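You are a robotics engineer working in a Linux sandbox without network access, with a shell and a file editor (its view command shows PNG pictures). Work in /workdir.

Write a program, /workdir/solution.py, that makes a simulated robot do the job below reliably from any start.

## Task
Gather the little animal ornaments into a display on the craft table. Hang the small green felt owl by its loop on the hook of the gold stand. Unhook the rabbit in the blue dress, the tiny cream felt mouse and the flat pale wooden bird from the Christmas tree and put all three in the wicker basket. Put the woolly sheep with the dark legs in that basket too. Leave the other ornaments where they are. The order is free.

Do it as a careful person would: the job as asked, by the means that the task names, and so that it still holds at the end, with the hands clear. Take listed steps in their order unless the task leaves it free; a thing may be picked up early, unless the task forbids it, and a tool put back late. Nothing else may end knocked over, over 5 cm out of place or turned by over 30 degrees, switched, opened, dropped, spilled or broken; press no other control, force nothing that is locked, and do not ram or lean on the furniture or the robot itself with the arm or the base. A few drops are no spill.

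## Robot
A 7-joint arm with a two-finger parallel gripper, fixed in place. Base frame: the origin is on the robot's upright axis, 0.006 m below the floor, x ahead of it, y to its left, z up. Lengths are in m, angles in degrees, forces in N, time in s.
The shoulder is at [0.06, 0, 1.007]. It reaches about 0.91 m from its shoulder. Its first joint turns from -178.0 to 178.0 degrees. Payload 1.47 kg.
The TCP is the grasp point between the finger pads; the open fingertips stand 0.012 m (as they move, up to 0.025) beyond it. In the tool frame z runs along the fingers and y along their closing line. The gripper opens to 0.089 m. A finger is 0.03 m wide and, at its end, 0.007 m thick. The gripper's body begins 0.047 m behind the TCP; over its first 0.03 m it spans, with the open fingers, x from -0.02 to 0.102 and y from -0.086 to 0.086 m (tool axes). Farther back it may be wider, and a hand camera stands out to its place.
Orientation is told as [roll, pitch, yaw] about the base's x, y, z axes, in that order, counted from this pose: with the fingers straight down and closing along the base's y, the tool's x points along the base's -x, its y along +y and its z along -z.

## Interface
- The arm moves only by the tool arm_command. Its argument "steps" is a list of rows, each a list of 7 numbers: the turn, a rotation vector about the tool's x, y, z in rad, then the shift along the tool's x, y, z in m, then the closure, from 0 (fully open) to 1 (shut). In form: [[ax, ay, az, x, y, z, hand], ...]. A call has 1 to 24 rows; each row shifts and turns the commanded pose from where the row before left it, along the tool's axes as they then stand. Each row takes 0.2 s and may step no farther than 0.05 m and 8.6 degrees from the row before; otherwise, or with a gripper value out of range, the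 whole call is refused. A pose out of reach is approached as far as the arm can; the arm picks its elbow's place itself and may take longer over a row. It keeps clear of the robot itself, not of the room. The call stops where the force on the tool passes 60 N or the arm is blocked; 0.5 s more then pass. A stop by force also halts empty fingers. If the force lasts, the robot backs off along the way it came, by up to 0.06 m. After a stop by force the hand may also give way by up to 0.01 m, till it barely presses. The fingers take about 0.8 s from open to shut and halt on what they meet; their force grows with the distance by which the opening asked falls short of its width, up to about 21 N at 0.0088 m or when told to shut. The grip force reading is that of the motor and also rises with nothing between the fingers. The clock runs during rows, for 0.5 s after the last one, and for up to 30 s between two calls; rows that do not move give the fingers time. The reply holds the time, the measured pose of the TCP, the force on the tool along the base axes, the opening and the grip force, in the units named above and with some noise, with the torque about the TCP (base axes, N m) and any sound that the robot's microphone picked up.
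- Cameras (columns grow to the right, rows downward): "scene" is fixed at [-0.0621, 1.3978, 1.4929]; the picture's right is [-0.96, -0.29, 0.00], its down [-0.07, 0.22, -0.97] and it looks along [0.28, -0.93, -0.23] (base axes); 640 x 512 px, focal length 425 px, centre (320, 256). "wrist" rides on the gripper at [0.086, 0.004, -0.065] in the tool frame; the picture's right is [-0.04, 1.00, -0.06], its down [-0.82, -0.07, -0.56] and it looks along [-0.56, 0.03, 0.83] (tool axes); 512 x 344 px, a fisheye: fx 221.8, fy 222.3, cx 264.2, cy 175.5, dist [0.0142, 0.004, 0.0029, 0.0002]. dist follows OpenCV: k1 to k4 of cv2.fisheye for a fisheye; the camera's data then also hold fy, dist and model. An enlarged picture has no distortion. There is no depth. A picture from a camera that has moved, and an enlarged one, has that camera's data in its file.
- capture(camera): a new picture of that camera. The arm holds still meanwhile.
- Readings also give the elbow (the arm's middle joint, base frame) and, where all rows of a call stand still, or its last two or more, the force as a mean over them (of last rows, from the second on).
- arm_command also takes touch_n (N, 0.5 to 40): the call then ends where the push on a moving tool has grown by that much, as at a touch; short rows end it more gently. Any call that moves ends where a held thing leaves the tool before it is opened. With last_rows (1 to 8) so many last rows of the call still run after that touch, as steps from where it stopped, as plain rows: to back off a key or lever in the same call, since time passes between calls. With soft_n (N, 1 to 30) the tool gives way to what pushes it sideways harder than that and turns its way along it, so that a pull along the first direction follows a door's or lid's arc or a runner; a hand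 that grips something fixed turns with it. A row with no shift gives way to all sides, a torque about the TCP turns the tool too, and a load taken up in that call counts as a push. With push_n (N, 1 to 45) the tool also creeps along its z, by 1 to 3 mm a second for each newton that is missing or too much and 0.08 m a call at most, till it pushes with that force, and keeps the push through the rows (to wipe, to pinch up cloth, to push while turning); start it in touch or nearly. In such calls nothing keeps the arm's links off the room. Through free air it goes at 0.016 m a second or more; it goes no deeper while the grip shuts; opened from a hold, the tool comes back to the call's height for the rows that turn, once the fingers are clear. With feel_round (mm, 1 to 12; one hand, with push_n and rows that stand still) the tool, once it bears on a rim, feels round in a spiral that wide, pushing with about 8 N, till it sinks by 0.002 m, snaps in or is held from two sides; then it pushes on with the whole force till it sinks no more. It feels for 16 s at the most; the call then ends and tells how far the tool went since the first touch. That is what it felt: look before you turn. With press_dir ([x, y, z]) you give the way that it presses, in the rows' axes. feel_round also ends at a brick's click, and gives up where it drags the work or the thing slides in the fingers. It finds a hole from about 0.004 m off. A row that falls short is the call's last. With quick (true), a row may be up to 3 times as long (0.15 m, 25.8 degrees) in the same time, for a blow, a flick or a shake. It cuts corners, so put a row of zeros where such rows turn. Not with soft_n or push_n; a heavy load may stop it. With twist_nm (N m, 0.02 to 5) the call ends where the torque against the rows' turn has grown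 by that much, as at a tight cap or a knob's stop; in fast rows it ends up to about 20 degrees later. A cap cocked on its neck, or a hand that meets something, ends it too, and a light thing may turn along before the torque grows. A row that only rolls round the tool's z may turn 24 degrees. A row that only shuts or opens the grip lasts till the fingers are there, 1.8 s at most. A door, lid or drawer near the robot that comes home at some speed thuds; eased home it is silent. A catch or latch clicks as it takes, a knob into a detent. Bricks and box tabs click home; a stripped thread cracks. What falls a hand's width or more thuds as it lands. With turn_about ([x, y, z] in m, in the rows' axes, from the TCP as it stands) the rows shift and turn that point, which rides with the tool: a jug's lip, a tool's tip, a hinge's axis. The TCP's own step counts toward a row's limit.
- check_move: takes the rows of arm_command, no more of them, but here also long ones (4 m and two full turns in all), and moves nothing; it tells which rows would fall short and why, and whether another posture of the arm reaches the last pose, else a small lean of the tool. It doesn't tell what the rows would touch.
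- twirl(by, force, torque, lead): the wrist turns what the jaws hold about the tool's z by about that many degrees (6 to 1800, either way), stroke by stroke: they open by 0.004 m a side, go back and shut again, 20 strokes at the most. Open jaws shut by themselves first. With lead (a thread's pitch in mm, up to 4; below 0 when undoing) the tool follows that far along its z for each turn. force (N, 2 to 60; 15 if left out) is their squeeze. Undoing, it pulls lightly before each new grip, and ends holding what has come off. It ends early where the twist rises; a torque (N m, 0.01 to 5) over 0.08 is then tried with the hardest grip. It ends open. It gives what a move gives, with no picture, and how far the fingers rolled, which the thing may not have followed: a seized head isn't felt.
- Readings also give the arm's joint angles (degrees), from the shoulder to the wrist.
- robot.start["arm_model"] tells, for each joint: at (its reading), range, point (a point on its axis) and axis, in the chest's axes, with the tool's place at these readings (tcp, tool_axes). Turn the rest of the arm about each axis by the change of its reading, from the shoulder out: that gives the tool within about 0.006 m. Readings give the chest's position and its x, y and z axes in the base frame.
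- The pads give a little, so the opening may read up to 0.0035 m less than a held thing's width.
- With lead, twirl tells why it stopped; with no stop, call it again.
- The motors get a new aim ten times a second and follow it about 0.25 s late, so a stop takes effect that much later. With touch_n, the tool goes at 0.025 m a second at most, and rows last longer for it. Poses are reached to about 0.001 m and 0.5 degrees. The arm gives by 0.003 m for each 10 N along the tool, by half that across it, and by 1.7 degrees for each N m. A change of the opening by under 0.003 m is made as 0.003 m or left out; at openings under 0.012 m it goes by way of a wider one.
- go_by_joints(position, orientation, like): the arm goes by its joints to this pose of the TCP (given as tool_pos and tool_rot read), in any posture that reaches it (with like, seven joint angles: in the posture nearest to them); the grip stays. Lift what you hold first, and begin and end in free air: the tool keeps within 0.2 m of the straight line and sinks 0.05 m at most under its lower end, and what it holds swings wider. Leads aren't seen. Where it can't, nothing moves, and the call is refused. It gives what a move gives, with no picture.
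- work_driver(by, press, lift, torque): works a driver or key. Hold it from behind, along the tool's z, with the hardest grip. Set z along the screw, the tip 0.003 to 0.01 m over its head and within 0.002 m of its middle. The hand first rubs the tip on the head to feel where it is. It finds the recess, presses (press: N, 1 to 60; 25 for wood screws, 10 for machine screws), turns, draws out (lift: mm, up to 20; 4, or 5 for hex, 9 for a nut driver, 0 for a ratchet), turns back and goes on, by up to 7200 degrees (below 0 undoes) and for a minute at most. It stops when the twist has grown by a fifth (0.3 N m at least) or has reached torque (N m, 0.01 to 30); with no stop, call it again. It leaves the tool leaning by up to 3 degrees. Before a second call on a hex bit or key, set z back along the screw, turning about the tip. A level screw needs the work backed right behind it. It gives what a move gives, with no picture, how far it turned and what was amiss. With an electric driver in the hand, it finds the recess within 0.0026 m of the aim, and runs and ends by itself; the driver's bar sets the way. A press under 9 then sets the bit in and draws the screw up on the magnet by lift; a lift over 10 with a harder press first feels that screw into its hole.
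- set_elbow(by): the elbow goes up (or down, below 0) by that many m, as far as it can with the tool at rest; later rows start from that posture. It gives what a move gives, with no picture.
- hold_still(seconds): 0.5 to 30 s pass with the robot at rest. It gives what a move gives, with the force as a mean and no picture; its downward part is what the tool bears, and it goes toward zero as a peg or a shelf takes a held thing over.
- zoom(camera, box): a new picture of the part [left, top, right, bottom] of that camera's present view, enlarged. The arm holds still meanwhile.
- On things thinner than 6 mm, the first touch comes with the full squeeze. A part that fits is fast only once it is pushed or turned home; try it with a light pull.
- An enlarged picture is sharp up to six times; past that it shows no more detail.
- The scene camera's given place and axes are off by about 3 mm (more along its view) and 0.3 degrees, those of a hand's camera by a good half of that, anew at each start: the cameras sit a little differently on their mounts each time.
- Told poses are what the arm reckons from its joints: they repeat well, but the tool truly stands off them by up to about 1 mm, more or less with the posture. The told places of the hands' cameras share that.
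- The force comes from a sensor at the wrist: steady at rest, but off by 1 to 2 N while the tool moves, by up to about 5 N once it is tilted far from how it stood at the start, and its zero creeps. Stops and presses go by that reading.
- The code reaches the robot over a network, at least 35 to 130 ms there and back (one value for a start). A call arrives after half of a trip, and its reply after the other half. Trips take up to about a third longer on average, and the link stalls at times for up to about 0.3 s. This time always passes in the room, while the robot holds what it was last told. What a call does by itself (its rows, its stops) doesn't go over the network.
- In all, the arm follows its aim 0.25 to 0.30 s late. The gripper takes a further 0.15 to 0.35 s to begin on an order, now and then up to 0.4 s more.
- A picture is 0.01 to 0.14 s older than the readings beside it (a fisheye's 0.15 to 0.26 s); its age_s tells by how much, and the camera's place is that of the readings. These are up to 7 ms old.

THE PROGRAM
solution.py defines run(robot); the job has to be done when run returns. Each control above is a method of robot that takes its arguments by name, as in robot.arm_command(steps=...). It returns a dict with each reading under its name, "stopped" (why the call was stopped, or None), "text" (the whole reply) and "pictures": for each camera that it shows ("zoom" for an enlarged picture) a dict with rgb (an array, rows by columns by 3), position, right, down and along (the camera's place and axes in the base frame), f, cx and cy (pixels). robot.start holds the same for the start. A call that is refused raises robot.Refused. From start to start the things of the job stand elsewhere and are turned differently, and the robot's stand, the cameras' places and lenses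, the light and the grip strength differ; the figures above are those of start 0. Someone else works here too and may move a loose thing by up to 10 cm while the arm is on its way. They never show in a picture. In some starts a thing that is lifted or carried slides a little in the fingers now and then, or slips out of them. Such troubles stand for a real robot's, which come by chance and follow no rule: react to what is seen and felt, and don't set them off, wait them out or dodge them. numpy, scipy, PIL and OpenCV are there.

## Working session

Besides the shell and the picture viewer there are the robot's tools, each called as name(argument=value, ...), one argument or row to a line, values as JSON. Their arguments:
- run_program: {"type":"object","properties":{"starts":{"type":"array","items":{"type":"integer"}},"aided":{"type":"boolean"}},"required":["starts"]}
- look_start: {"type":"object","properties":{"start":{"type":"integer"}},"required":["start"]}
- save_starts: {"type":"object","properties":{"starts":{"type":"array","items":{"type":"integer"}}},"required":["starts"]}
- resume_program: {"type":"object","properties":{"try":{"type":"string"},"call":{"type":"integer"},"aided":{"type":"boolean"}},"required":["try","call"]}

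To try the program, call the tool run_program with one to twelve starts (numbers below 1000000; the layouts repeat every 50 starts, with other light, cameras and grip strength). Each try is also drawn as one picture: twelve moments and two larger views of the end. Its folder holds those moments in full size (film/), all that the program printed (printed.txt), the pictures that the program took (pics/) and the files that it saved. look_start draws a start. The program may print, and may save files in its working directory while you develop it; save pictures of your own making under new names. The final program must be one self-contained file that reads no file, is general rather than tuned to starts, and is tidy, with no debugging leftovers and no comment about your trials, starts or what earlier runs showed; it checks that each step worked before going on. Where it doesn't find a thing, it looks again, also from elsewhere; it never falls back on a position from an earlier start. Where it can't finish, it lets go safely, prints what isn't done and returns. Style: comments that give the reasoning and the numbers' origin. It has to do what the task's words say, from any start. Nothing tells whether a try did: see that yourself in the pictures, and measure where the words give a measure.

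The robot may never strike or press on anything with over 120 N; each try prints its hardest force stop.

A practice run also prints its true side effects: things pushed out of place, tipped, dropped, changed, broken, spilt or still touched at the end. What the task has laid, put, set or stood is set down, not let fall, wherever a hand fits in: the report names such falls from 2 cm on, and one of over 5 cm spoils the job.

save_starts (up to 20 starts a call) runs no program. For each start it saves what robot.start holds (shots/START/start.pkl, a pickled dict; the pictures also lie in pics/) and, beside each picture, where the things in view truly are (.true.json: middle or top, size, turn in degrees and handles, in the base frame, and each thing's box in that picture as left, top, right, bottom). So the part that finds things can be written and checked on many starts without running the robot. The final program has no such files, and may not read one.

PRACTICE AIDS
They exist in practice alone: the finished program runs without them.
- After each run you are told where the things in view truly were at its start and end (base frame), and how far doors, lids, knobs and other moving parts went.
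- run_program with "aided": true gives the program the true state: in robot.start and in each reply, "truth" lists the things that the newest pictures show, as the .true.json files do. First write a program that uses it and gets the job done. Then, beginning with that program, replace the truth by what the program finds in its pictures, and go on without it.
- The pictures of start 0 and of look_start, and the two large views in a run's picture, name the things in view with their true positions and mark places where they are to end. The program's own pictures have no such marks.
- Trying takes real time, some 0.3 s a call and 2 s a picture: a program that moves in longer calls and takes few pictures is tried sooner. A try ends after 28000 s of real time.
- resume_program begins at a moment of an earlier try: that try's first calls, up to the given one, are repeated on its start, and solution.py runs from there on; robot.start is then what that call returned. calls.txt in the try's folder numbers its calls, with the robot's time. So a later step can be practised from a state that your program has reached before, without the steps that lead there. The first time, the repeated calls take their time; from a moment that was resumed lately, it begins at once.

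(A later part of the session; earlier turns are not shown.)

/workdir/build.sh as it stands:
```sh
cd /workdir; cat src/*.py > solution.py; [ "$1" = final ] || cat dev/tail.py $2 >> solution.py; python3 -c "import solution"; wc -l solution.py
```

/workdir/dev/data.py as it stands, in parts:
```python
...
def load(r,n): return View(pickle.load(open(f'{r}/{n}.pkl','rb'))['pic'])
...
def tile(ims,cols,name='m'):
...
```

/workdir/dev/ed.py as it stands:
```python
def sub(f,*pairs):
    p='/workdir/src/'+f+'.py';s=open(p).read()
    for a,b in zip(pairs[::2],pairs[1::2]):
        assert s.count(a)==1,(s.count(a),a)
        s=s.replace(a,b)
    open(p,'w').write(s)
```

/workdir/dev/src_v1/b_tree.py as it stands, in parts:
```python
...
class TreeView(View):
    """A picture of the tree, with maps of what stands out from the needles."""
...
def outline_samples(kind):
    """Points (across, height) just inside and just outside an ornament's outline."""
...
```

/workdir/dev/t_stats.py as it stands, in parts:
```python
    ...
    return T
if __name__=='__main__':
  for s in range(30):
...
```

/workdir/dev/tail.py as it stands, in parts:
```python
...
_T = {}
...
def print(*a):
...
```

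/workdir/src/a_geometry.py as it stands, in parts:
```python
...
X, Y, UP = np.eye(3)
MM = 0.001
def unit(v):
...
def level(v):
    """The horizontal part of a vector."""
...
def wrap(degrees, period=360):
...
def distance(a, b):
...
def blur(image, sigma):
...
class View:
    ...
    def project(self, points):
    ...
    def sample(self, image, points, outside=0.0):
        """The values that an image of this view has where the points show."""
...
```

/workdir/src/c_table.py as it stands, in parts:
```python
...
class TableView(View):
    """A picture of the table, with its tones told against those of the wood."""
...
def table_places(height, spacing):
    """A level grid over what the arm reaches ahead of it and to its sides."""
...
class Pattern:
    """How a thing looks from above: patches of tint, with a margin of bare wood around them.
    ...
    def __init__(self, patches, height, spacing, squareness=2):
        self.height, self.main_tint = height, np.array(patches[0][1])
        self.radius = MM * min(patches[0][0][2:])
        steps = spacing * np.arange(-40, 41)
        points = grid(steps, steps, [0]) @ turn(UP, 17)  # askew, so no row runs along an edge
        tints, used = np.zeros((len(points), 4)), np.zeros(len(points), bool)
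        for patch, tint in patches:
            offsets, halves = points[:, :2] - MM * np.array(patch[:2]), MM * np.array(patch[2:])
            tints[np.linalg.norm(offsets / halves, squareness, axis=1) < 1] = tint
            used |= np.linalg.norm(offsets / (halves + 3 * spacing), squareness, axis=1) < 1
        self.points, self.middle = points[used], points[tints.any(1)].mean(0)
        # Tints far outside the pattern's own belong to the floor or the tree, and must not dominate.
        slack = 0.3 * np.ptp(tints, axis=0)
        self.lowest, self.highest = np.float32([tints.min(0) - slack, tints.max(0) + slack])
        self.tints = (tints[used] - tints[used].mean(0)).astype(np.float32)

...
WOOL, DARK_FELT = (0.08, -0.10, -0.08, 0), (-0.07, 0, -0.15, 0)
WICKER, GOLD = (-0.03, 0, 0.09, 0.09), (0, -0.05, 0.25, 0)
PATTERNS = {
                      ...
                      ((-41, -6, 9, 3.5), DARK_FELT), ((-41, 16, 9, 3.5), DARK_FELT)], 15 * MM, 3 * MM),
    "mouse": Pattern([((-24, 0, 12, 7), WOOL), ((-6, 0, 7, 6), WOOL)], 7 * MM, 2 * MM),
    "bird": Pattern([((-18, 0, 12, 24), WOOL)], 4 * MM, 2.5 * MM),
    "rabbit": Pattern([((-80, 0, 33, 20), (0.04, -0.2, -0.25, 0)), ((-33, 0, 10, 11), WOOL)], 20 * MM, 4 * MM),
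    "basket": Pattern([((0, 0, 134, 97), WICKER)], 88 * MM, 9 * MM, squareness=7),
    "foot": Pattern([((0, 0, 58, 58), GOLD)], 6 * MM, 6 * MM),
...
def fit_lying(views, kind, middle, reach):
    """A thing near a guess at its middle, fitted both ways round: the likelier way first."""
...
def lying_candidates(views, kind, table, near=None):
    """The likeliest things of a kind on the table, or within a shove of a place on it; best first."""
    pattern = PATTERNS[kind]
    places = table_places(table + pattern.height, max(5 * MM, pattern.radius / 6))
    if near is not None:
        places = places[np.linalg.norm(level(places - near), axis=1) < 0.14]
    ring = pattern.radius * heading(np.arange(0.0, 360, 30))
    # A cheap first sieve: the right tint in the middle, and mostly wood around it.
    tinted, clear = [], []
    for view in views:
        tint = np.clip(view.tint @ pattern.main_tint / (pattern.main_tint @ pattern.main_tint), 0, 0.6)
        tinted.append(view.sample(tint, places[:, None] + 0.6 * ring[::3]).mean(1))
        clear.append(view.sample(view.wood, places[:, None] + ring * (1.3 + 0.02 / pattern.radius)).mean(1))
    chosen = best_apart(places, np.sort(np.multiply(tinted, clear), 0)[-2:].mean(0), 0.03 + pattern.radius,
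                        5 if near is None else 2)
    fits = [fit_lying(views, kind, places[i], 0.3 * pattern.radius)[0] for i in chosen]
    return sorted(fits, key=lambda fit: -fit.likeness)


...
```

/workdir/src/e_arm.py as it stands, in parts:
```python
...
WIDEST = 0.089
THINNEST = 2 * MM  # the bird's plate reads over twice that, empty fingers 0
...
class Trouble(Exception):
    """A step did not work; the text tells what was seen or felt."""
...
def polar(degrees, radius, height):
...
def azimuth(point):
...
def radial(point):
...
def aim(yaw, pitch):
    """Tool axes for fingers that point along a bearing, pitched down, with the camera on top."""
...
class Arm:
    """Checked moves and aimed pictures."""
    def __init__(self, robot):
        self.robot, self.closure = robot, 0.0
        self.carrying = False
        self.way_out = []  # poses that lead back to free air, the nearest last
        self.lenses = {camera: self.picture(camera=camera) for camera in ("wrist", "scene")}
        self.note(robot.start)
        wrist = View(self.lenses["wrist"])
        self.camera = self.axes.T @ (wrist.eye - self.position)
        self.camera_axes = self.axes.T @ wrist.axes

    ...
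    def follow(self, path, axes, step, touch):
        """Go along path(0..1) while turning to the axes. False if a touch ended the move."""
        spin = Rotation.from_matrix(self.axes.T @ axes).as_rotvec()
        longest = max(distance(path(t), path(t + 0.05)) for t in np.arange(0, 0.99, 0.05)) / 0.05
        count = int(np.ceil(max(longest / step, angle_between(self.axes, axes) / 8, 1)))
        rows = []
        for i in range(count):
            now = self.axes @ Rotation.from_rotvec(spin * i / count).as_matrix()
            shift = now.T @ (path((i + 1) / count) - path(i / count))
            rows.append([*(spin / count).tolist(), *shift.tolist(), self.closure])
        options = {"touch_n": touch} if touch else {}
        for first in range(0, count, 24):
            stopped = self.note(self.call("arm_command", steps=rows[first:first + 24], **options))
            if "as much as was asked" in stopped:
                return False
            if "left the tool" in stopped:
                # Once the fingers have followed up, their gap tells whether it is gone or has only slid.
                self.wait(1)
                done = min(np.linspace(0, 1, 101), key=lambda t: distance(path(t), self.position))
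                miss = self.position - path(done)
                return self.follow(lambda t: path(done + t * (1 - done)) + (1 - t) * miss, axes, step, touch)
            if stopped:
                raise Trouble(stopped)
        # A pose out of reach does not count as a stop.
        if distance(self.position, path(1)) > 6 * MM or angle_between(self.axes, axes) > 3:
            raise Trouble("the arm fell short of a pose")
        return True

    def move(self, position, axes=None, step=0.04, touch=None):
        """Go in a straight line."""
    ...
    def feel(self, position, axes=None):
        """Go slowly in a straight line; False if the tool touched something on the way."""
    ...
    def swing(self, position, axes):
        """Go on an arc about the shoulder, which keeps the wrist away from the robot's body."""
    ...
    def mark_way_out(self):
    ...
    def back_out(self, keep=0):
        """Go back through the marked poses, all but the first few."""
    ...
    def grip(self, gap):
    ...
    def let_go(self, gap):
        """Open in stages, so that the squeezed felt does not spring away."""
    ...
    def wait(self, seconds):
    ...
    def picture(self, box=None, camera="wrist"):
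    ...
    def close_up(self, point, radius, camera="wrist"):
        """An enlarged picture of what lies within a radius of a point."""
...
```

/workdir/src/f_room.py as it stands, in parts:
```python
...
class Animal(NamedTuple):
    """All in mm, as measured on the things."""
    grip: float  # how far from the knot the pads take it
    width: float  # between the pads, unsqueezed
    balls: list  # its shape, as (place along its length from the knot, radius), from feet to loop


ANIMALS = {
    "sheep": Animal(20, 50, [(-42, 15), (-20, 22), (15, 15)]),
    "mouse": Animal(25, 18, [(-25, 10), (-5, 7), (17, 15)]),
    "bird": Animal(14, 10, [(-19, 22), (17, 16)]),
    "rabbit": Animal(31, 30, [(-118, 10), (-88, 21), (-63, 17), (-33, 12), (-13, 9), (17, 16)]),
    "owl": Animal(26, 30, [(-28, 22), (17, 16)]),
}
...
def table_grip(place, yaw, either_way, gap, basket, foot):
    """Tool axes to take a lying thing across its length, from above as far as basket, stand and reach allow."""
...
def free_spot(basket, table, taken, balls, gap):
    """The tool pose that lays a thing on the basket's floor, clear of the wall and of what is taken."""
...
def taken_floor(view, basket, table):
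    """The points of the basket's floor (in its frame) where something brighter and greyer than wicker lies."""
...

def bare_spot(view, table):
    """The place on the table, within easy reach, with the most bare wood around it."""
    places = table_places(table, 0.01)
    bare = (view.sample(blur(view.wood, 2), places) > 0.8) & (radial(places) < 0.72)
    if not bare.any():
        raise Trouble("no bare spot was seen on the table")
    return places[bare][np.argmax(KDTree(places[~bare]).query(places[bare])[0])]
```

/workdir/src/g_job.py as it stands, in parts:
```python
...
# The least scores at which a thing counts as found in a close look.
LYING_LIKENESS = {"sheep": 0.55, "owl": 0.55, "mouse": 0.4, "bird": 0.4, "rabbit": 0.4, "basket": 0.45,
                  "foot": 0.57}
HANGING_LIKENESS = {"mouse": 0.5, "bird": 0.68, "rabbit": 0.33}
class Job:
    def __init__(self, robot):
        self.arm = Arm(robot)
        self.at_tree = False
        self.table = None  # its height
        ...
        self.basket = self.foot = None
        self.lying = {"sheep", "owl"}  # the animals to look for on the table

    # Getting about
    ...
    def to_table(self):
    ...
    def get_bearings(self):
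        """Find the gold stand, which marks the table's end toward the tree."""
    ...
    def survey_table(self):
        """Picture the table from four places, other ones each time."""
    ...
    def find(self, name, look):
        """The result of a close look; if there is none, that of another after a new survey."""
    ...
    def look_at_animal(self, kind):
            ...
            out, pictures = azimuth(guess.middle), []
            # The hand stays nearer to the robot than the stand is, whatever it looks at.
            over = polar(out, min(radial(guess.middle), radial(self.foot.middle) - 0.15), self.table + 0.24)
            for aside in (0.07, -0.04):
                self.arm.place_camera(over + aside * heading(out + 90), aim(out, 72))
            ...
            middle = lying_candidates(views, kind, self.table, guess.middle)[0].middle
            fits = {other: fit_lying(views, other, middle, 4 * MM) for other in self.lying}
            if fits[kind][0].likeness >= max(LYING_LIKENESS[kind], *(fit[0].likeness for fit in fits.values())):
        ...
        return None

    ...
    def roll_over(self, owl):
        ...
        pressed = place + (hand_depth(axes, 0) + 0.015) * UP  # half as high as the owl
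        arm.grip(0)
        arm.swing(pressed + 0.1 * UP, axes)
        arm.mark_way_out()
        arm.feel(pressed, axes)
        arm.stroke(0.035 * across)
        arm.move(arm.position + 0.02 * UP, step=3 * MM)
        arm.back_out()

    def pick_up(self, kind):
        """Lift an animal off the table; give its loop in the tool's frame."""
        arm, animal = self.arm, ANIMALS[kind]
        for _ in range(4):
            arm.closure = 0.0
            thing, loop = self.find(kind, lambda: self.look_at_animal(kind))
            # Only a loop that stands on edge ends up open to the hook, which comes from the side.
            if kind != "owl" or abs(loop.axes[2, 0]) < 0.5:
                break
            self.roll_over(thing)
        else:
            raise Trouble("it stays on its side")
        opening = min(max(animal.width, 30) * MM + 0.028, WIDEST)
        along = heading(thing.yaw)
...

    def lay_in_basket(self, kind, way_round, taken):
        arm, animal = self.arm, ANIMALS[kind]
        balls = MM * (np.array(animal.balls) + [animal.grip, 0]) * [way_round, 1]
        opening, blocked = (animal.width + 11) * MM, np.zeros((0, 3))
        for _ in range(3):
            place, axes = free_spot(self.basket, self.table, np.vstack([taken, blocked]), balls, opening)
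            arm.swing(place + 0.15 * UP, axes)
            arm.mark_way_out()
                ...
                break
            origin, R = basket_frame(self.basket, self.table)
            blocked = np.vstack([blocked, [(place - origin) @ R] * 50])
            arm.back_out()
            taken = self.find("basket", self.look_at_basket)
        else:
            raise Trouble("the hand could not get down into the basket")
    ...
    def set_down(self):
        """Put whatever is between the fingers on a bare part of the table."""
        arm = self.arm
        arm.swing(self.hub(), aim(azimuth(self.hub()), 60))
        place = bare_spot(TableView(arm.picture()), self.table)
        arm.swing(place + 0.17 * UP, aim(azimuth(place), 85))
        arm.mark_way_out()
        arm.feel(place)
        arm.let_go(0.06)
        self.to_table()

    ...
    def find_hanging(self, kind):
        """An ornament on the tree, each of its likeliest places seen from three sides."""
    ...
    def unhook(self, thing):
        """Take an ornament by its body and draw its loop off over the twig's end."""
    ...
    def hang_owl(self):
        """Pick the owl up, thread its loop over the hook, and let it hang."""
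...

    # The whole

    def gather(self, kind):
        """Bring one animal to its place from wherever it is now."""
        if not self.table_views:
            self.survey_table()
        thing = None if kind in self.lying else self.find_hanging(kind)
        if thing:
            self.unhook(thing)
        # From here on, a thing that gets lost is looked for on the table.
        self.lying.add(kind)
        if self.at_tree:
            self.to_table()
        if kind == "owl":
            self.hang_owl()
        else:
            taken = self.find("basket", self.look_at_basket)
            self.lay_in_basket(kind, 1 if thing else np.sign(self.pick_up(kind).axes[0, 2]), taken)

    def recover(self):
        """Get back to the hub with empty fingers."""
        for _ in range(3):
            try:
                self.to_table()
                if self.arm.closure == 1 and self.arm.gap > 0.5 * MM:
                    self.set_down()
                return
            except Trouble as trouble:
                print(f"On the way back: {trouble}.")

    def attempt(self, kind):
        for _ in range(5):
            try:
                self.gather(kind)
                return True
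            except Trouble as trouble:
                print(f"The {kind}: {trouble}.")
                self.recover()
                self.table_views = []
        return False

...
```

View /workdir/pics/m.png

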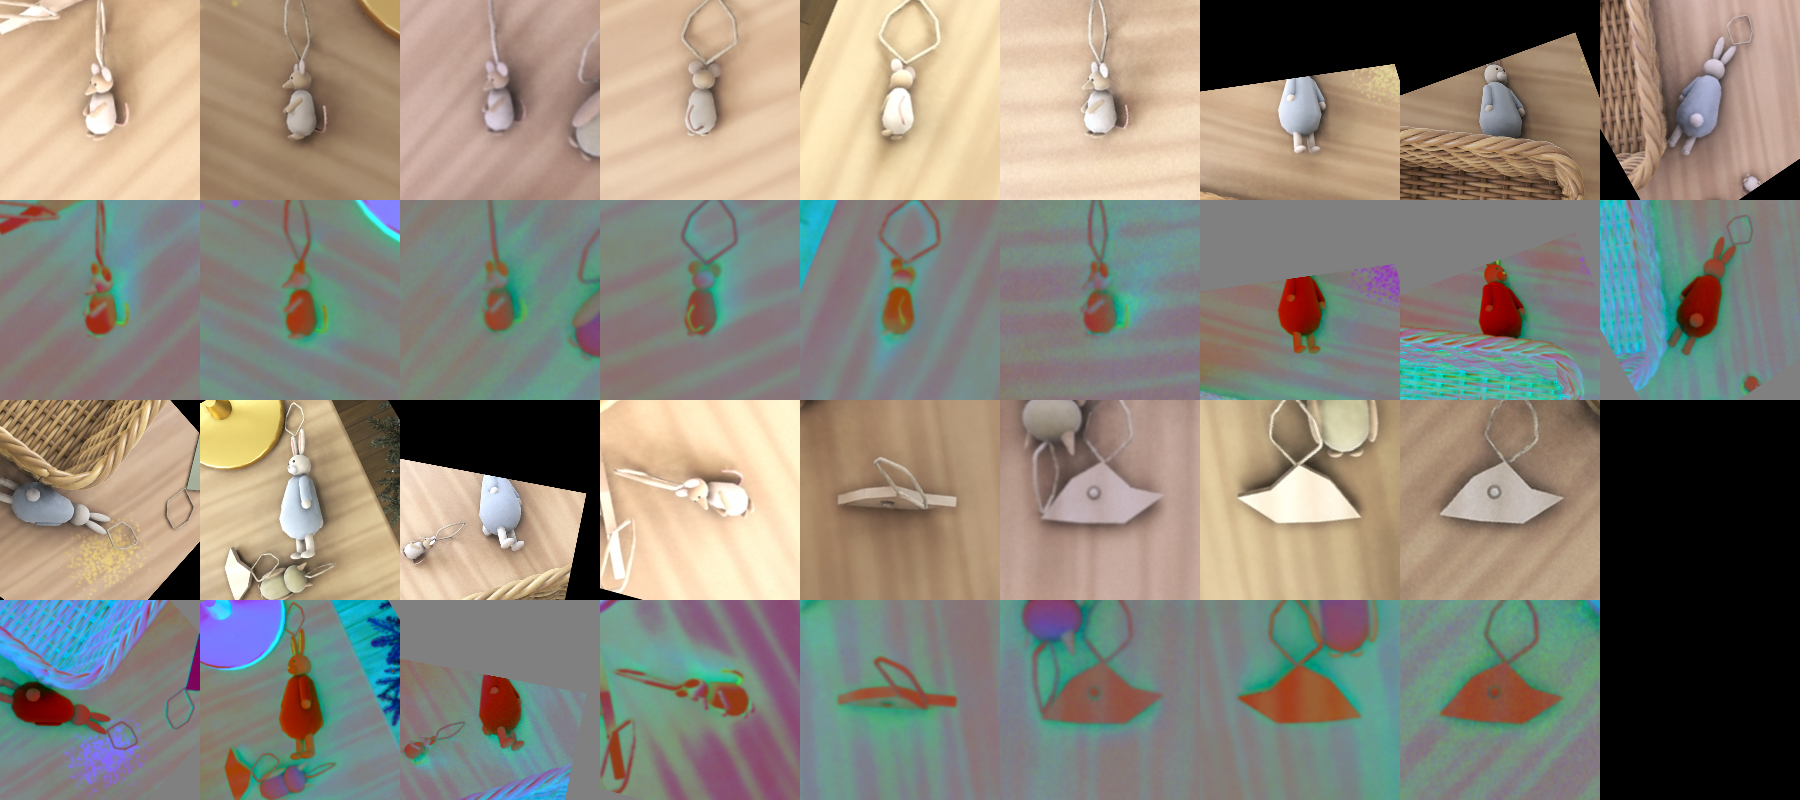

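```bash
cd /workdir/dev; python3 - <<'EOF'
from ed import *
sub('c_table','''WICKER, GOLD =''','''CREAM, BLUE_FELT = (0.04, -0.09, -0.13, 0), (0.04, -0.2, -0.26, 0)
WICKER, GOLD =''',
'''    "mouse": Pattern([((-24, 0, 12, 7), WOOL), ((-6, 0, 7, 6), WOOL)], 7 * MM, 2 * MM),
    "bird": Pattern([((-18, 0, 12, 24), WOOL)], 4 * MM, 2.5 * MM),
    "rabbit": Pattern([((-80, 0, 33, 20), (0.04, -0.2, -0.25, 0)), ((-33, 0, 10, 11), WOOL)], 20 * MM, 4 * MM),
''','''    "mouse": Pattern([((-25, 0, 12, 7), CREAM), ((-5, 0, 7, 5.5), CREAM)], 10 * MM, 2 * MM),
    "bird": Pattern([((-20, 0, 10, 22), CREAM), ((-10, -2, 8, 10), CREAM), ((-25, -19, 5, 8), CREAM),
                     ((-17, 22, 4, 8), CREAM)], 4 * MM, 2.5 * MM),
    "rabbit": Pattern([((-84, 0, 25, 21), BLUE_FELT), ((-62, 0, 19, 16), BLUE_FELT), ((-33, 0, 10, 11), CREAM),
                       ((-12, 0, 12, 7), CREAM), ((-119, 0, 10, 9), CREAM)], 20 * MM, 4 * MM),
''')
EOF
cat > t_lost2.py <<'EOF'
from data import *
N=dict(mouse='felt mouse ornament', rabbit='felt rabbit ornament', bird='wooden bird ornament',owl='felt owl ornament',sheep='felt sheep ornament')
def who(T,m):
    d={k:distance(level(T[n]['centre']),level(m)) for k,n in N.items() if n in T and T[n]['centre'][2]<0.9}
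    k=min(d,key=d.get); return k if d[k]<0.04 else '-'
for r in sorted(glob.glob('/workdir/runs/029*')):
    S=[pickle.load(open(f,'rb')) for f in sorted(glob.glob(f'{r}/*survey_table_w.pkl'))[-4:]]
    sv=[TableView(d['pic']) for d in S]
    T=pickle.load(open(sorted(glob.glob(f'{r}/*.pkl'))[-1],'rb'))['truth']; table=T['felt sheep ornament']['centre'][2]-0.014
    for kind in ('mouse','bird','rabbit'):
        fs=sorted(glob.glob(f'{r}/*_{kind}_w.pkl'))
        out=[(who(T,f.middle),round(f.likeness,2)) for f in lying_candidates(sv,kind,table)[:3]]
        if fs:
            views=[TableView(pickle.load(open(f,'rb'))['pic']) for f in fs]
            c=lying_candidates(views,kind,table,np.array(T[N[kind]]['centre']))
            out+=['|']+[(who(T,f.middle),round(f.likeness,2)) for f in c]+[{k:round(fit_lying(views,k,c[0].middle,0.004)[0].likeness,2) for k in N}]
        print(r[-3:],kind,*out)
print('rivals')
for r in sorted(glob.glob('/workdir/runs/025*'))[:8]:
    fs=sorted(glob.glob(f'{r}/*look_at_animal_w.pkl'))
    for pair in (fs[:2],fs[2:4]):
        if len(pair)<2: continue
        D=[pickle.load(open(f,'rb')) for f in pair]; views=[TableView(d['pic']) for d in D]; T=D[1]['truth']
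        k='sheep' if pair==fs[:2] else 'owl'
        c=np.array(T[N[k]]['centre']); table=c[2]-0.015
        print(r[-3:],k,{kind:(who(T,(f:=lying_candidates(views,kind,table,c)[0]).middle),round(f.likeness,2)) for kind in N})
EOF
python3 t_lost2.py
```

```text
107 mouse ('mouse', 0.64) ('bird', 0.59) ('rabbit', 0.4) | ('mouse', 0.73) ('bird', 0.53) {'mouse': 0.74, 'rabbit': 0.28, 'bird': 0.51, 'owl': 0.34, 'sheep': 0.31}
107 bird ('mouse', 0.56) ('bird', 0.49) ('sheep', 0.47) | ('mouse', 0.49) ('bird', 0.45) {'mouse': 0.7, 'rabbit': 0.3, 'bird': 0.5, 'owl': 0.32, 'sheep': 0.3}
107 rabbit ('rabbit', 0.79) ('sheep', 0.61) ('-', 0.54) | ('-', 0.8) ('-', 0.32) {'mouse': 0.37, 'rabbit': 0.8, 'bird': 0.47, 'owl': 0.51, 'sheep': 0.49}
111 mouse ('mouse', 0.7) ('bird', 0.58) ('rabbit', 0.42) | ('mouse', 0.59) ('owl', 0.35) {'mouse': 0.59, 'rabbit': 0.33, 'bird': 0.52, 'owl': 0.28, 'sheep': 0.27}
111 bird ('mouse', 0.61) ('bird', 0.56) ('sheep', 0.52) | ('mouse', 0.55) ('owl', 0.47) {'mouse': 0.73, 'rabbit': 0.38, 'bird': 0.56, 'owl': 0.4, 'sheep': 0.28}
111 rabbit ('rabbit', 0.79) ('sheep', 0.67) ('owl', 0.62) | ('rabbit', 0.62) ('-', 0.26) {'mouse': 0.38, 'rabbit': 0.63, 'bird': 0.5, 'owl': 0.49, 'sheep': 0.43}
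116 mouse ('mouse', 0.61) ('rabbit', 0.44) ('bird', 0.42) | ('mouse', 0.54) ('bird', 0.46) {'mouse': 0.54, 'rabbit': 0.3, 'bird': 0.48, 'owl': 0.31, 'sheep': 0.27}
116 bird ('bird', 0.67) ('mouse', 0.55) ('rabbit', 0.53) | ('bird', 0.74) ('mouse', 0.46) {'mouse': 0.5, 'rabbit': 0.48, 'bird': 0.74, 'owl': 0.56, 'sheep': 0.47}
116 rabbit ('sheep', 0.64) ('-', 0.54) ('-', 0.5) | ('rabbit', 0.85) ('rabbit', 0.3) {'mouse': 0.35, 'rabbit': 0.85, 'bird': 0.48, 'owl': 0.53, 'sheep': 0.48}
118 mouse ('mouse', 0.59) ('-', 0.15) ('-', 0.15) | ('mouse', 0.69) ('-', 0.15) {'mouse': 0.69, 'rabbit': 0.25, 'bird': 0.44, 'owl': 0.29, 'sheep': 0.25}
118 bird ('mouse', 0.48) ('sheep', 0.48) ('-', 0.23)
118 rabbit ('sheep', 0.62) ('-', 0.48) ('-', 0.47) | ('-', 0.4) ('rabbit', 0.34) {'mouse': 0.35, 'rabbit': 0.4, 'bird': 0.37, 'owl': 0.32, 'sheep': 0.29}
120 mouse ('mouse', 0.71) ('bird', 0.45) ('rabbit', 0.42) | ('mouse', 0.78) ('-', 0.23) {'mouse': 0.78, 'rabbit': 0.35, 'bird': 0.5, 'owl': 0.3, 'sheep': 0.22}
120 bird ('bird', 0.76) ('mouse', 0.56) ('rabbit', 0.53) | ('bird', 0.82) ('-', 0.45) {'mouse': 0.52, 'rabbit': 0.56, 'bird': 0.82, 'owl': 0.61, 'sheep': 0.52}
120 rabbit ('rabbit', 0.87) ('sheep', 0.63) ('-', 0.5) | ('rabbit', 0.88) ('bird', 0.49) {'mouse': 0.33, 'rabbit': 0.88, 'bird': 0.48, 'owl': 0.55, 'sheep': 0.45}
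122 mouse ('mouse', 0.62) ('bird', 0.42) ('rabbit', 0.36) | ('mouse', 0.56) ('-', 0.41) {'mouse': 0.71, 'rabbit': 0.32, 'bird': 0.47, 'owl': 0.32, 'sheep': 0.32}
122 bird ('bird', 0.65) ('mouse', 0.54) ('rabbit', 0.48) | ('bird', 0.8) ('owl', 0.47) {'mouse': 0.49, 'rabbit': 0.57, 'bird': 0.8, 'owl': 0.66, 'sheep': 0.57}
122 rabbit ('rabbit', 0.86) ('-', 0.51) ('-', 0.5) | ('rabbit', 0.76) ('mouse', 0.32) {'mouse': 0.38, 'rabbit': 0.77, 'bird': 0.47, 'owl': 0.53, 'sheep': 0.47}
rivals
100 sheep {'mouse': ('owl', 0.48), 'rabbit': ('sheep', 0.58), 'bird': ('sheep', 0.58), 'owl': ('owl', 0.66), 'sheep': ('sheep', 0.74)}
100 owl {'mouse': ('owl', 0.39), 'rabbit': ('owl', 0.61), 'bird': ('owl', 0.54), 'owl': ('owl', 0.74), 'sheep': ('owl', 0.51)}
101 sheep {'mouse': ('owl', 0.44), 'rabbit': ('sheep', 0.54), 'bird': ('sheep', 0.55), 'owl': ('owl', 0.65), 'sheep': ('sheep', 0.73)}
101 owl {'mouse': ('-', 0.3), 'rabbit': ('owl', 0.62), 'bird': ('owl', 0.47), 'owl': ('owl', 0.71), 'sheep': ('owl', 0.5)}
104 sheep {'mouse': ('sheep', 0.44), 'rabbit': ('-', 0.56), 'bird': ('sheep', 0.56), 'owl': ('owl', 0.72), 'sheep': ('sheep', 0.74)}
104 owl {'mouse': ('owl', 0.34), 'rabbit': ('owl', 0.55), 'bird': ('owl', 0.4), 'owl': ('owl', 0.77), 'sheep': ('owl', 0.53)}
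106 sheep {'mouse': ('sheep', 0.36), 'rabbit': ('sheep', 0.59), 'bird': ('sheep', 0.54), 'owl': ('sheep', 0.7), 'sheep': ('sheep', 0.76)}
106 owl {'mouse': ('owl', 0.31), 'rabbit': ('owl', 0.58), 'bird': ('owl', 0.41), 'owl': ('owl', 0.74), 'sheep': ('owl', 0.5)}
109 sheep {'mouse': ('sheep', 0.43), 'rabbit': ('owl', 0.57), 'bird': ('sheep', 0.56), 'owl': ('owl', 0.7), 'sheep': ('sheep', 0.75)}
109 owl {'mouse': ('owl', 0.33), 'rabbit': ('owl', 0.61), 'bird': ('owl', 0.51), 'owl': ('owl', 0.75), 'sheep': ('owl', 0.52)}
111 sheep {'mouse': ('sheep', 0.38), 'rabbit': ('sheep', 0.58), 'bird': ('sheep', 0.56), 'owl': ('owl', 0.73), 'sheep': ('sheep', 0.76)}
111 owl {'mouse': ('owl', 0.34), 'rabbit': ('owl', 0.59), 'bird': ('owl', 0.46), 'owl': ('owl', 0.78), 'sheep': ('owl', 0.54)}
113 sheep {'mouse': ('sheep', 0.34), 'rabbit': ('sheep', 0.56), 'bird': ('sheep', 0.51), 'owl': ('sheep', 0.7), 'sheep': ('sheep', 0.75)}
113 owl {'mouse': ('owl', 0.31), 'rabbit': ('owl', 0.52), 'bird': ('-', 0.38), 'owl': ('owl', 0.73), 'sheep': ('owl', 0.53)}
```

```bash
cd /workdir; cat > dev/x8.py <<'EOF'

def _run(robot):
    arm = Arm(robot); arm.closure = 1.0
    for _ in range(3):
        arm.wait(1)
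        arm.close_up(arm.position, 0.15, 'scene'); arm.picture()
        t = _T['felt rabbit ornament']; print(str({k: t[k] for k in t if k in ('centre','yaw','tilt')}) + str(arm.gap))
    arm.move(arm.position + 0.1 * UP, step=0.01)
    arm.close_up(arm.position, 0.15, 'scene'); arm.picture()
    t = _T['felt rabbit ornament']; print(str({k: t[k] for k in t if k in ('centre','yaw','tilt')}))
EOF
sh build.sh dev dev/x8.py
cd dev; cat > t_new.py <<'EOF'
from data import *
for r in sorted(glob.glob('/workdir/runs/025*')):
    prev=None;out=[];yaw=None
    for f in sorted(glob.glob(f'{r}/*look_at_basket_w.pkl')):
        d=pickle.load(open(f,'rb'));v=TableView(d['pic']);b=d['truth']['wicker basket'];table=b['centre'][2]-0.051
        B=lying_candidates([v],'basket',table,np.array(b['centre']))[0]
        yaw=B.yaw if yaw is None else yaw+wrap(B.yaw-yaw,180);B=B._replace(yaw=yaw)
        now=taken_floor(v,B,table)
        new=0 if prev is None else sum(not (np.linalg.norm(prev-p,axis=1)<0.008).any() for p in now)
        out.append(f"{'H' if d['gap']<0.05 else ''}{len(now)}/{new}");prev=now
    print(r[-3:],*out)
EOF
python3 t_new.py
```

```text
1401 solution.py
100 9/0 78/69 H68/0 108/42 H96/2 156/54 H140/1 311/170
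101 2/0 74/73 H81/5 94/25 H92/0 119/26 H124/4 267/118
104 0/0 75/75 H76/0 98/27 H95/3 122/33 H130/0 286/125
106 0/0 67/67 H73/1 90/22 H90/1 133/42 H122/0 292/149
107 0/0 0/0 0/0
109 0/0 55/55 H81/28 69/19 H69/0 92/22 H85/0 H89/0 239/147
111 1/0 60/60 H57/0 72/29 H84/7 101/25
113 4/0 1/0 57/57 H57/1 74/23 H71/0 91/40 H101/11 266/200
116 0/0 0/0 0/0 0/0 0/0 0/0 0/0 0/0 0/0 0/0
117 1/0 64/64 H63/1 75/27 H83/1 109/28 109/106 194/146 114/98 383/316 126/97 157/133 156/79 92/70 104/71 137/112 117/87 134/112 171/120 221/191 107/44 107/106 253/127
118 2/0 54/53 H55/2 75/23 H72/0 117/49 H109/0 462/341
119 0/0 60/60 H84/23 64/16 H75/5 93/23
```

resume_program(
  try="027_start117",
  call=71,
  aided=true,
)

```text
start 117: the program ran to its end; ended at 106 s after 14 calls; force stops 0; side effects: rabbit is still touched; picture: runs/030_start117/film.png
truly, at the start (base frame, m): felt owl ornament middle [0.561, 0.003, 0.778], turned 0.0 degrees; display stand hook top [0.765, 0.052, 1.067], turned -163.0 degrees; wicker basket middle [0.503, 0.251, 0.812], turned -85.0 degrees; felt rabbit ornament middle [0.266, -0.555, 1.595], turned -91.0 degrees; felt mouse ornament middle [0.307, -0.484, 1.523], turned -91.0 degrees; felt sheep ornament middle [0.44, -0.023, 0.777], turned 3.0 degrees
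truly, at the end (base frame, m): felt owl ornament middle [0.561, 0.003, 0.778], turned 0.0 degrees; display stand hook top [0.765, 0.052, 1.067], turned -163.0 degrees; wicker basket middle [0.503, 0.251, 0.812], turned -85.0 degrees; felt rabbit ornament middle [0.494, 0.201, 1.014], turned 56.0 degrees; felt mouse ornament middle [0.307, -0.484, 1.523], turned -91.0 degrees; felt sheep ornament middle [0.44, -0.023, 0.777], turned 3.0 degrees; green fold-out ornament cover middle [0.722, 0.365, 0.767], turned to -0.0 degrees (shut 0.0, open 355.0); small green fold-out paper ornament middle [0.733, 0.344, 0.765], turned -103.0 degrees; ornament display stand middle [0.776, 0.016, 0.92], turned -163.0 degrees
truly, parts that move: green fold-out ornament cover turns from 0 (shut) to 355 (open) degrees: -0 at the start, -0 to -0 on the way, -0 at the end; right table drawer slides from 0 (shut) to 320 (open) mm: 0 at the start, 0 to 0 on the way, 0 at the end
{'centre': [0.497, 0.201, 0.91], 'yaw': 72.0, 'tilt': 76}0.0
{'centre': [0.496, 0.2, 0.912], 'yaw': 74.0, 'tilt': 77}0.0
{'centre': [0.495, 0.2, 0.912], 'yaw': 69.0, 'tilt': 78}0.0
{'centre': [0.494, 0.201, 1.014], 'yaw': 56.0, 'tilt': 81}
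```

```bash
cd /workdir/dev; python3 - <<'EOF'
from ed import *
sub('c_table','''        self.points, self.middle = points[used], points[tints.any(1)].mean(0)
''','''        self.points, self.middle = points[used], points[tints.any(1)].mean(0)
        self.length = np.ptp(points[tints.any(1)], axis=0).max()
''','0.3 * pattern.radius)[0]','0.12 * pattern.length)[0]')
sub('e_arm','''        self.carrying = False
        self.way_out''','''        self.carrying, self.hard_stops = False, 0
        self.way_out''','''            if stopped:
                raise Trouble(stopped)''','''            if stopped:
                self.hard_stops += 1
                raise Trouble(stopped)''')
sub('f_room','''def bare_spot(view, table):
    """The place on the table, within easy reach, with the most bare wood around it."""
    places = table_places(table, 0.01)
    bare = (view.sample(blur(view.wood, 2), places) > 0.8) & (radial(places) < 0.72)
    if not bare.any():
        raise Trouble("no bare spot was seen on the table")
    return places[bare][np.argmax(KDTree(places[~bare]).query(places[bare])[0])]''',
'''def bare_spot(view, table, foot):
    """The place with the most bare wood around it, within easy reach and two hand's widths from the stand."""
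    places = table_places(table, 0.01)
    bare = view.sample(blur(view.wood, 2), places) > 0.8
    spots = places[bare & (radial(places) < 0.68) & (np.linalg.norm(places - foot.middle, axis=1) > 0.2)]
    if not len(spots):
        raise Trouble("no bare spot was seen on the table")
    return spots[np.argmax(KDTree(places[~bare]).query(spots)[0])]''',
'''    width: float  # between the pads, unsqueezed
''','''    width: float  # between the pads, unsqueezed
    span: float  # at its widest, as it lies on the table
''','Animal(20, 50, ','Animal(20, 50, 50, ','Animal(25, 18, ','Animal(25, 18, 25, ','Animal(14, 10, ','Animal(14, 10, 60, ',
'Animal(31, 30, ','Animal(31, 30, 30, ','Animal(26, 30, ','Animal(26, 30, 30, ')
sub('g_job','''LYING_LIKENESS = {"sheep": 0.55, "owl": 0.55, "mouse": 0.4, "bird": 0.4, "rabbit": 0.4, "basket": 0.45,
                  "foot": 0.57}''','''LYING_LIKENESS = {"sheep": 0.55, "owl": 0.55, "mouse": 0.52, "bird": 0.66, "rabbit": 0.68, "basket": 0.45,
                  "foot": 0.57}''',
'''        self.lying = {"sheep", "owl"}  # the animals to look for on the table
''','''        self.lying = {"sheep", "owl"}  # the animals that are neither on the tree nor in their places
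        self.taken = np.zeros((0, 3))  # the parts of the basket's floor that they cover
''',
'''            # The hand stays nearer to the robot than the stand is, whatever it looks at.
            over = polar(out, min(radial(guess.middle), radial(self.foot.middle) - 0.15), self.table + 0.24)
''','''            # The hand stays nearer to the robot than the stand is, unless it passes well beside it.
            limit = 0.72 if out > azimuth(self.foot.middle) + 18 else radial(self.foot.middle) - 0.15
            over = polar(out, min(radial(guess.middle), limit), self.table + 0.24)
''',
'for other in self.lying}','for other in self.lying | {kind}}',
'opening = min(max(animal.width, 30) * MM + 0.028, WIDEST)','opening = animal.span * MM + 0.028',
'''    def lay_in_basket(self, kind, way_round, taken):
        arm, animal = self.arm, ANIMALS[kind]
        balls = MM * (np.array(animal.balls) + [animal.grip, 0]) * [way_round, 1]
        opening, blocked = (animal.width + 11) * MM, np.zeros((0, 3))
        for _ in range(3):
            place, axes = free_spot(self.basket, self.table, np.vstack([taken, blocked]), balls, opening)
''','''    def lay_in_basket(self, kind, way_round):
        """Lower the hand onto a free part of the basket's floor, and open it there."""
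        arm, animal = self.arm, ANIMALS[kind]
        balls = MM * (np.array(animal.balls) + [animal.grip, 0]) * [way_round, 1]
        opening, taken = max(animal.width * MM, arm.gap) + 0.011, self.taken
        for _ in range(3):
            place, axes = free_spot(self.basket, self.table, taken, balls, opening)
''',
'''            blocked = np.vstack([blocked, [(place - origin) @ R] * 50])
            arm.back_out()
            taken = self.find("basket", self.look_at_basket)
''','''            taken = np.vstack([taken, [(place - origin) @ R] * 50])
            arm.back_out()
            self.find("basket", self.look_at_basket)
''',
'''        arm.closure = 0.0
        now = self.find("basket", self.look_at_basket)
        new = [point for point in now if not (np.linalg.norm(taken - point, axis=1) < 8 * MM).any()]
        print("taken", kind, len(taken), len(now), len(new))
        if len(new) < 3:
            raise Trouble("it was not seen in the basket after letting go")
''','''        arm.grip(0)
        if arm.gap > THINNEST:
            raise Trouble("it clings to the fingers")
        arm.closure = 0.0

    def check_basket(self):
        """Make sure that something lies in the basket that was not there before."""
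        now = self.find("basket", self.look_at_basket)
        new = [point for point in now if not (np.linalg.norm(self.taken - point, axis=1) < 8 * MM).any()]
        print("taken", len(self.taken), len(now), len(new))
        if len(new) < 8:  # a third of what the mouse covers
            raise Trouble("it was not seen in the basket")
        self.taken = now
''',
'''        place = bare_spot(TableView(arm.picture()), self.table)
        arm.swing(place + 0.17 * UP, aim(azimuth(place), 85))
''','''        place = bare_spot(TableView(arm.picture()), self.table, self.foot)
        arm.swing(place + 0.17 * UP, table_grip(place, azimuth(place) + 90, True, 0.06, self.basket, self.foot))
''',
'''        arm.let_go(0.06)
        self.to_table()''','''        arm.let_go(0.06)
        self.to_table()''',
'''"""Put whatever is between the fingers on a bare part of the table."""''','''"""Open the hand on a bare part of the table, for whatever may still be in it."""''',
'''        arm.mark_way_out()
        if not arm.feel(place) and distance(arm.position, place) > 5 * MM:
            raise Trouble("the hand met a twig")
        arm.wait(0.5)
        at_rest = arm.force
''','''        arm.mark_way_out()
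        arm.wait(0.5)
        at_rest = arm.force
        if not arm.feel(place) and distance(arm.position, place) > 5 * MM:
            raise Trouble("the hand met a twig")
''')
p='/workdir/src/g_job.py';s=open(p).read()
s=s[:s.index('    # The whole')]+'''    # The whole

    def put_in_basket(self, kind):
        """Bring an animal to the basket from wherever it is now."""
        thing = None if kind in self.lying else self.find_hanging(kind)
        if thing:
            self.unhook(thing)
            self.lying.add(kind)
        if self.at_tree:
            self.to_table()
        way_round = 1
        try:
            self.find("basket", self.look_at_basket)
            if not thing:
                way_round = np.sign(self.pick_up(kind).axes[0, 2])
            self.lay_in_basket(kind, way_round)
        except Slipped as slip:
            # What has left the pads may still hang in the fingers' links, so they open in the basket.
            print(f"The {kind}: {slip}.")
            self.arm.back_out()
            self.lay_in_basket(kind, way_round)
        self.check_basket()

    def recover(self):
        """Get back to the hub with open fingers."""
        for _ in range(3):
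            try:
                self.to_table()
                if self.arm.closure == 1:
                    self.set_down()
                return
            except Trouble as trouble:
                print(f"On the way back: {trouble}.")
        raise Trouble("the arm could not get back over the table")

    def attempt(self, kind):
        """Bring one animal to its place, beginning anew with fresh pictures after any trouble."""
        for _ in range(5):
            try:
                if kind == "owl":
                    self.hang_owl()
                else:
                    self.put_in_basket(kind)
                self.lying.remove(kind)
                return True
            except Trouble as trouble:
                print(f"The {kind}: {trouble}.")
            self.recover()
            self.table_views = []
            if self.arm.hard_stops > 2:
                raise Trouble("the arm keeps meeting things that were not seen")
        return False


def run(robot):
    undone = list(ANIMALS)
    try:
        job = Job(robot)
        job.get_bearings()
        job.survey_table()
        # The owl comes last, so that nothing shakes the stand once it hangs.
        for kind in ANIMALS:
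            if job.attempt(kind):
                undone.remove(kind)
        job.recover()
    except Trouble as trouble:
        print(f"Stopped: {trouble}.")
    print(f"Not done: the {', the '.join(undone)}." if undone else "All five animals are in their places.")
'''
s=s.replace("self.lying.remove(kind)","self.lying.discard(kind)")
open(p,'w').write(s)
EOF
cd ..; for k in mouse bird rabbit; do echo $k close: $(grep -h "FIT Hanging  kind=$k" runs/0[12]*/log.txt | sed 's/.*body=//; s/ loop=/\//' | sort -n | tr '\n' ' '); echo $k far: $(grep -h "FIT Hanging far.* kind=$k" runs/02*/log.txt | sed 's/.*body=//; s/ loop=.*//' | paste -d/ - - | sort -n | tr '\n' ' '); done
```

```text
mouse close: 0.51/0.6 0.53/0.68 0.56/0.67 0.56/0.75 0.58/0.81 0.62/0.77 0.62/0.79 0.63/0.8 0.63/0.81 0.64/0.71 0.64/0.81 0.64/0.83 0.65/0.76 0.67/0.8 0.68/0.54 0.68/0.71 0.69/0.57 0.69/0.62 0.71/0.74 0.73/0.59
mouse far: 0.63/0.51 0.64/0.37 0.64/0.37 0.65/0.43 0.65/0.44 0.66/0.5 0.7/0.49 0.72/0.51 0.72/0.52 0.73/0.26 0.73/0.27 0.75/0.26 0.75/0.45 0.75/0.5 0.76/0.45 0.76/0.5
bird close: 0.84/0.74 0.86/0.68 0.88/0.85 0.9/0.71 0.9/0.85 0.9/0.86 0.9/0.89 0.9/0.92 0.9/0.96 0.91/0.64 0.91/0.84 0.91/0.88 0.91/0.89 0.93/0.81 0.94/0.77 0.94/0.84 0.94/0.86 0.94/0.87 0.96/0.87 0.99/0.84
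bird far: 0.73/0.59 0.73/0.62 0.73/0.62 0.73/0.64 0.76/0.58 0.79/0.59 0.79/0.62 0.81/0.61 0.81/0.62 0.81/0.81 0.82/0.63 0.83/0.65 0.87/0.67 0.91/0.67 0.93/0.65 0.94/0.7
rabbit close: -0.05/0.31 -0.01/0.31 0.01/0.2 0.01/0.2 0.01/0.23 0.07/0.29 0.23/0.58 0.27/0.25 0.31/0.23 0.34/0.47 0.34/0.47 0.34/0.69 0.38/0.73 0.39/0.73 0.39/0.75 0.4/0.6 0.4/0.74 0.41/0.79 0.42/0.46 0.42/0.48 0.42/0.75 0.42/0.81 0.42/0.86 0.43/0.44 0.43/0.77 0.43/0.86 0.47/0.65 0.49/0.54 0.49/0.65 0.49/0.68 0.51/0.59 0.51/0.64 0.52/0.53 0.53/0.83 0.54/0.63 0.54/0.68 0.54/0.74 0.57/0.67 0.58/0.35 0.58/0.63
rabbit far: 0.33/0.31 0.33/0.32 0.42/0.46 0.42/0.46 0.44/0.44 0.45/0.47 0.47/0.48 0.47/0.48 0.47/0.48 0.47/0.48 0.47/0.52 0.48/0.48 0.5/0.49 0.5/0.52 0.51/0.52 0.52/0.51 0.52/0.51 0.52/0.51 0.52/0.51 0.54/0.54 0.54/0.54 0.55/0.55 0.55/0.55 0.57/0.57 0.58/0.58 0.6/0.6 0.6/0.6 0.61/0.59 0.61/0.61 0.61/0.61 0.71/0.65
```

```bash
cd /workdir; grep -n "FIT Hanging  kind=\(rabbit.*body=0.3\|mouse.*body=0.5\)" runs/02*/log.txt | cut -c1-150; cd dev; cat > t_hang.py <<'EOF'
from data import *
import re,os
# sets of three close views with the fit from the log
def sets(pattern):
    for r in sorted(glob.glob('/workdir/runs/'+pattern)):
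        if not os.path.exists(r+'/log.txt'): continue
        fs=sorted(glob.glob(r+'/*find_hanging_w.pkl'))
        L=[l for l in open(r+'/log.txt') if 'FIT Hanging  kind' in l]
        for i,l in enumerate(L):
            kind=re.search(r'kind=(\w+)',l)[1];knot=np.array(re.search(r'knot=\[(.*?)\]',l)[1].split(),float)
            yield r,kind,knot,float(re.search(r'body=(\S+)',l)[1]),fs[3*i:3*i+3]
if __name__=='__main__':
    ims=[]
    for r,kind,knot,body,fs in sets('02*'):
        if (kind=='rabbit' and 0.2<body<0.39) or (kind=='mouse' and body<0.55):
            for f in fs:
                v=TreeView(pickle.load(open(f,'rb'))['pic'])
                im=v.rgb.copy();ins,outs=outline_samples(kind);ac=unit(np.cross(knot-v.eye,UP))
                for S,c in((ins,(0,255,0)),(outs,(255,0,0))):
                    for p in v.project(knot+S[:,:1]*ac+S[:,1:]*UP): cv2.circle(im,(int(p[0]),int(p[1])),3,c,-1)
                im=cv2.resize(im,(220,220),interpolation=cv2.INTER_AREA);cv2.putText(im,f'{r[-12:]} {body}',(2,12),0,0.42,(255,255,0),1);ims.append(im)
    tile(ims,9)
EOF
python3 t_hang.py
```

```text
runs/025_start109/log.txt:136:   FIT Hanging  kind=rabbit knot=[ 0.535 -0.249  1.633] plate_yaw=159.09 loop_yaw=29.62 body=0.38 loop=0.73
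runs/025_start113/log.txt:67:   FIT Hanging  kind=mouse knot=[ 0.324 -0.475  1.525] plate_yaw=40.99 loop_yaw=116.1 body=0.51 loop=0.6
runs/025_start117/log.txt:64:   FIT Hanging  kind=mouse knot=[ 0.306 -0.486  1.523] plate_yaw=-3.46 loop_yaw=131.19 body=0.58 loop=0.81
runs/025_start117/log.txt:205:   FIT Hanging  kind=rabbit knot=[ 0.117 -0.587  1.418] plate_yaw=115.93 loop_yaw=12.2 body=0.31 loop=0.23
runs/025_start119/log.txt:64:   FIT Hanging  kind=mouse knot=[ 0.512 -0.139  1.521] plate_yaw=220.16 loop_yaw=172.36 body=0.56 loop=0.67
runs/025_start119/log.txt:136:   FIT Hanging  kind=rabbit knot=[ 0.532 -0.22   1.639] plate_yaw=199.97 loop_yaw=38.08 body=0.39 loop=0.73
runs/025_start119/log.txt:183:   FIT Hanging  kind=rabbit knot=[ 0.55  -0.192  1.638] plate_yaw=333.57 loop_yaw=45.6 body=0.34 loop=0.47
runs/025_start119/log.txt:230:   FIT Hanging  kind=rabbit knot=[ 0.555 -0.193  1.642] plate_yaw=361.35 loop_yaw=33.45 body=0.34 loop=0.47
runs/027_start101/log.txt:34:   FIT Hanging  kind=rabbit knot=[ 0.643 -0.226  1.63 ] plate_yaw=265.14 loop_yaw=36.02 body=0.34 loop=0.69
runs/029_start122/log.txt:120:   FIT Hanging  kind=rabbit knot=[ 0.604 -0.275  1.64 ] plate_yaw=323.42 loop_yaw=41.32 body=0.39 loop=0.75
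```

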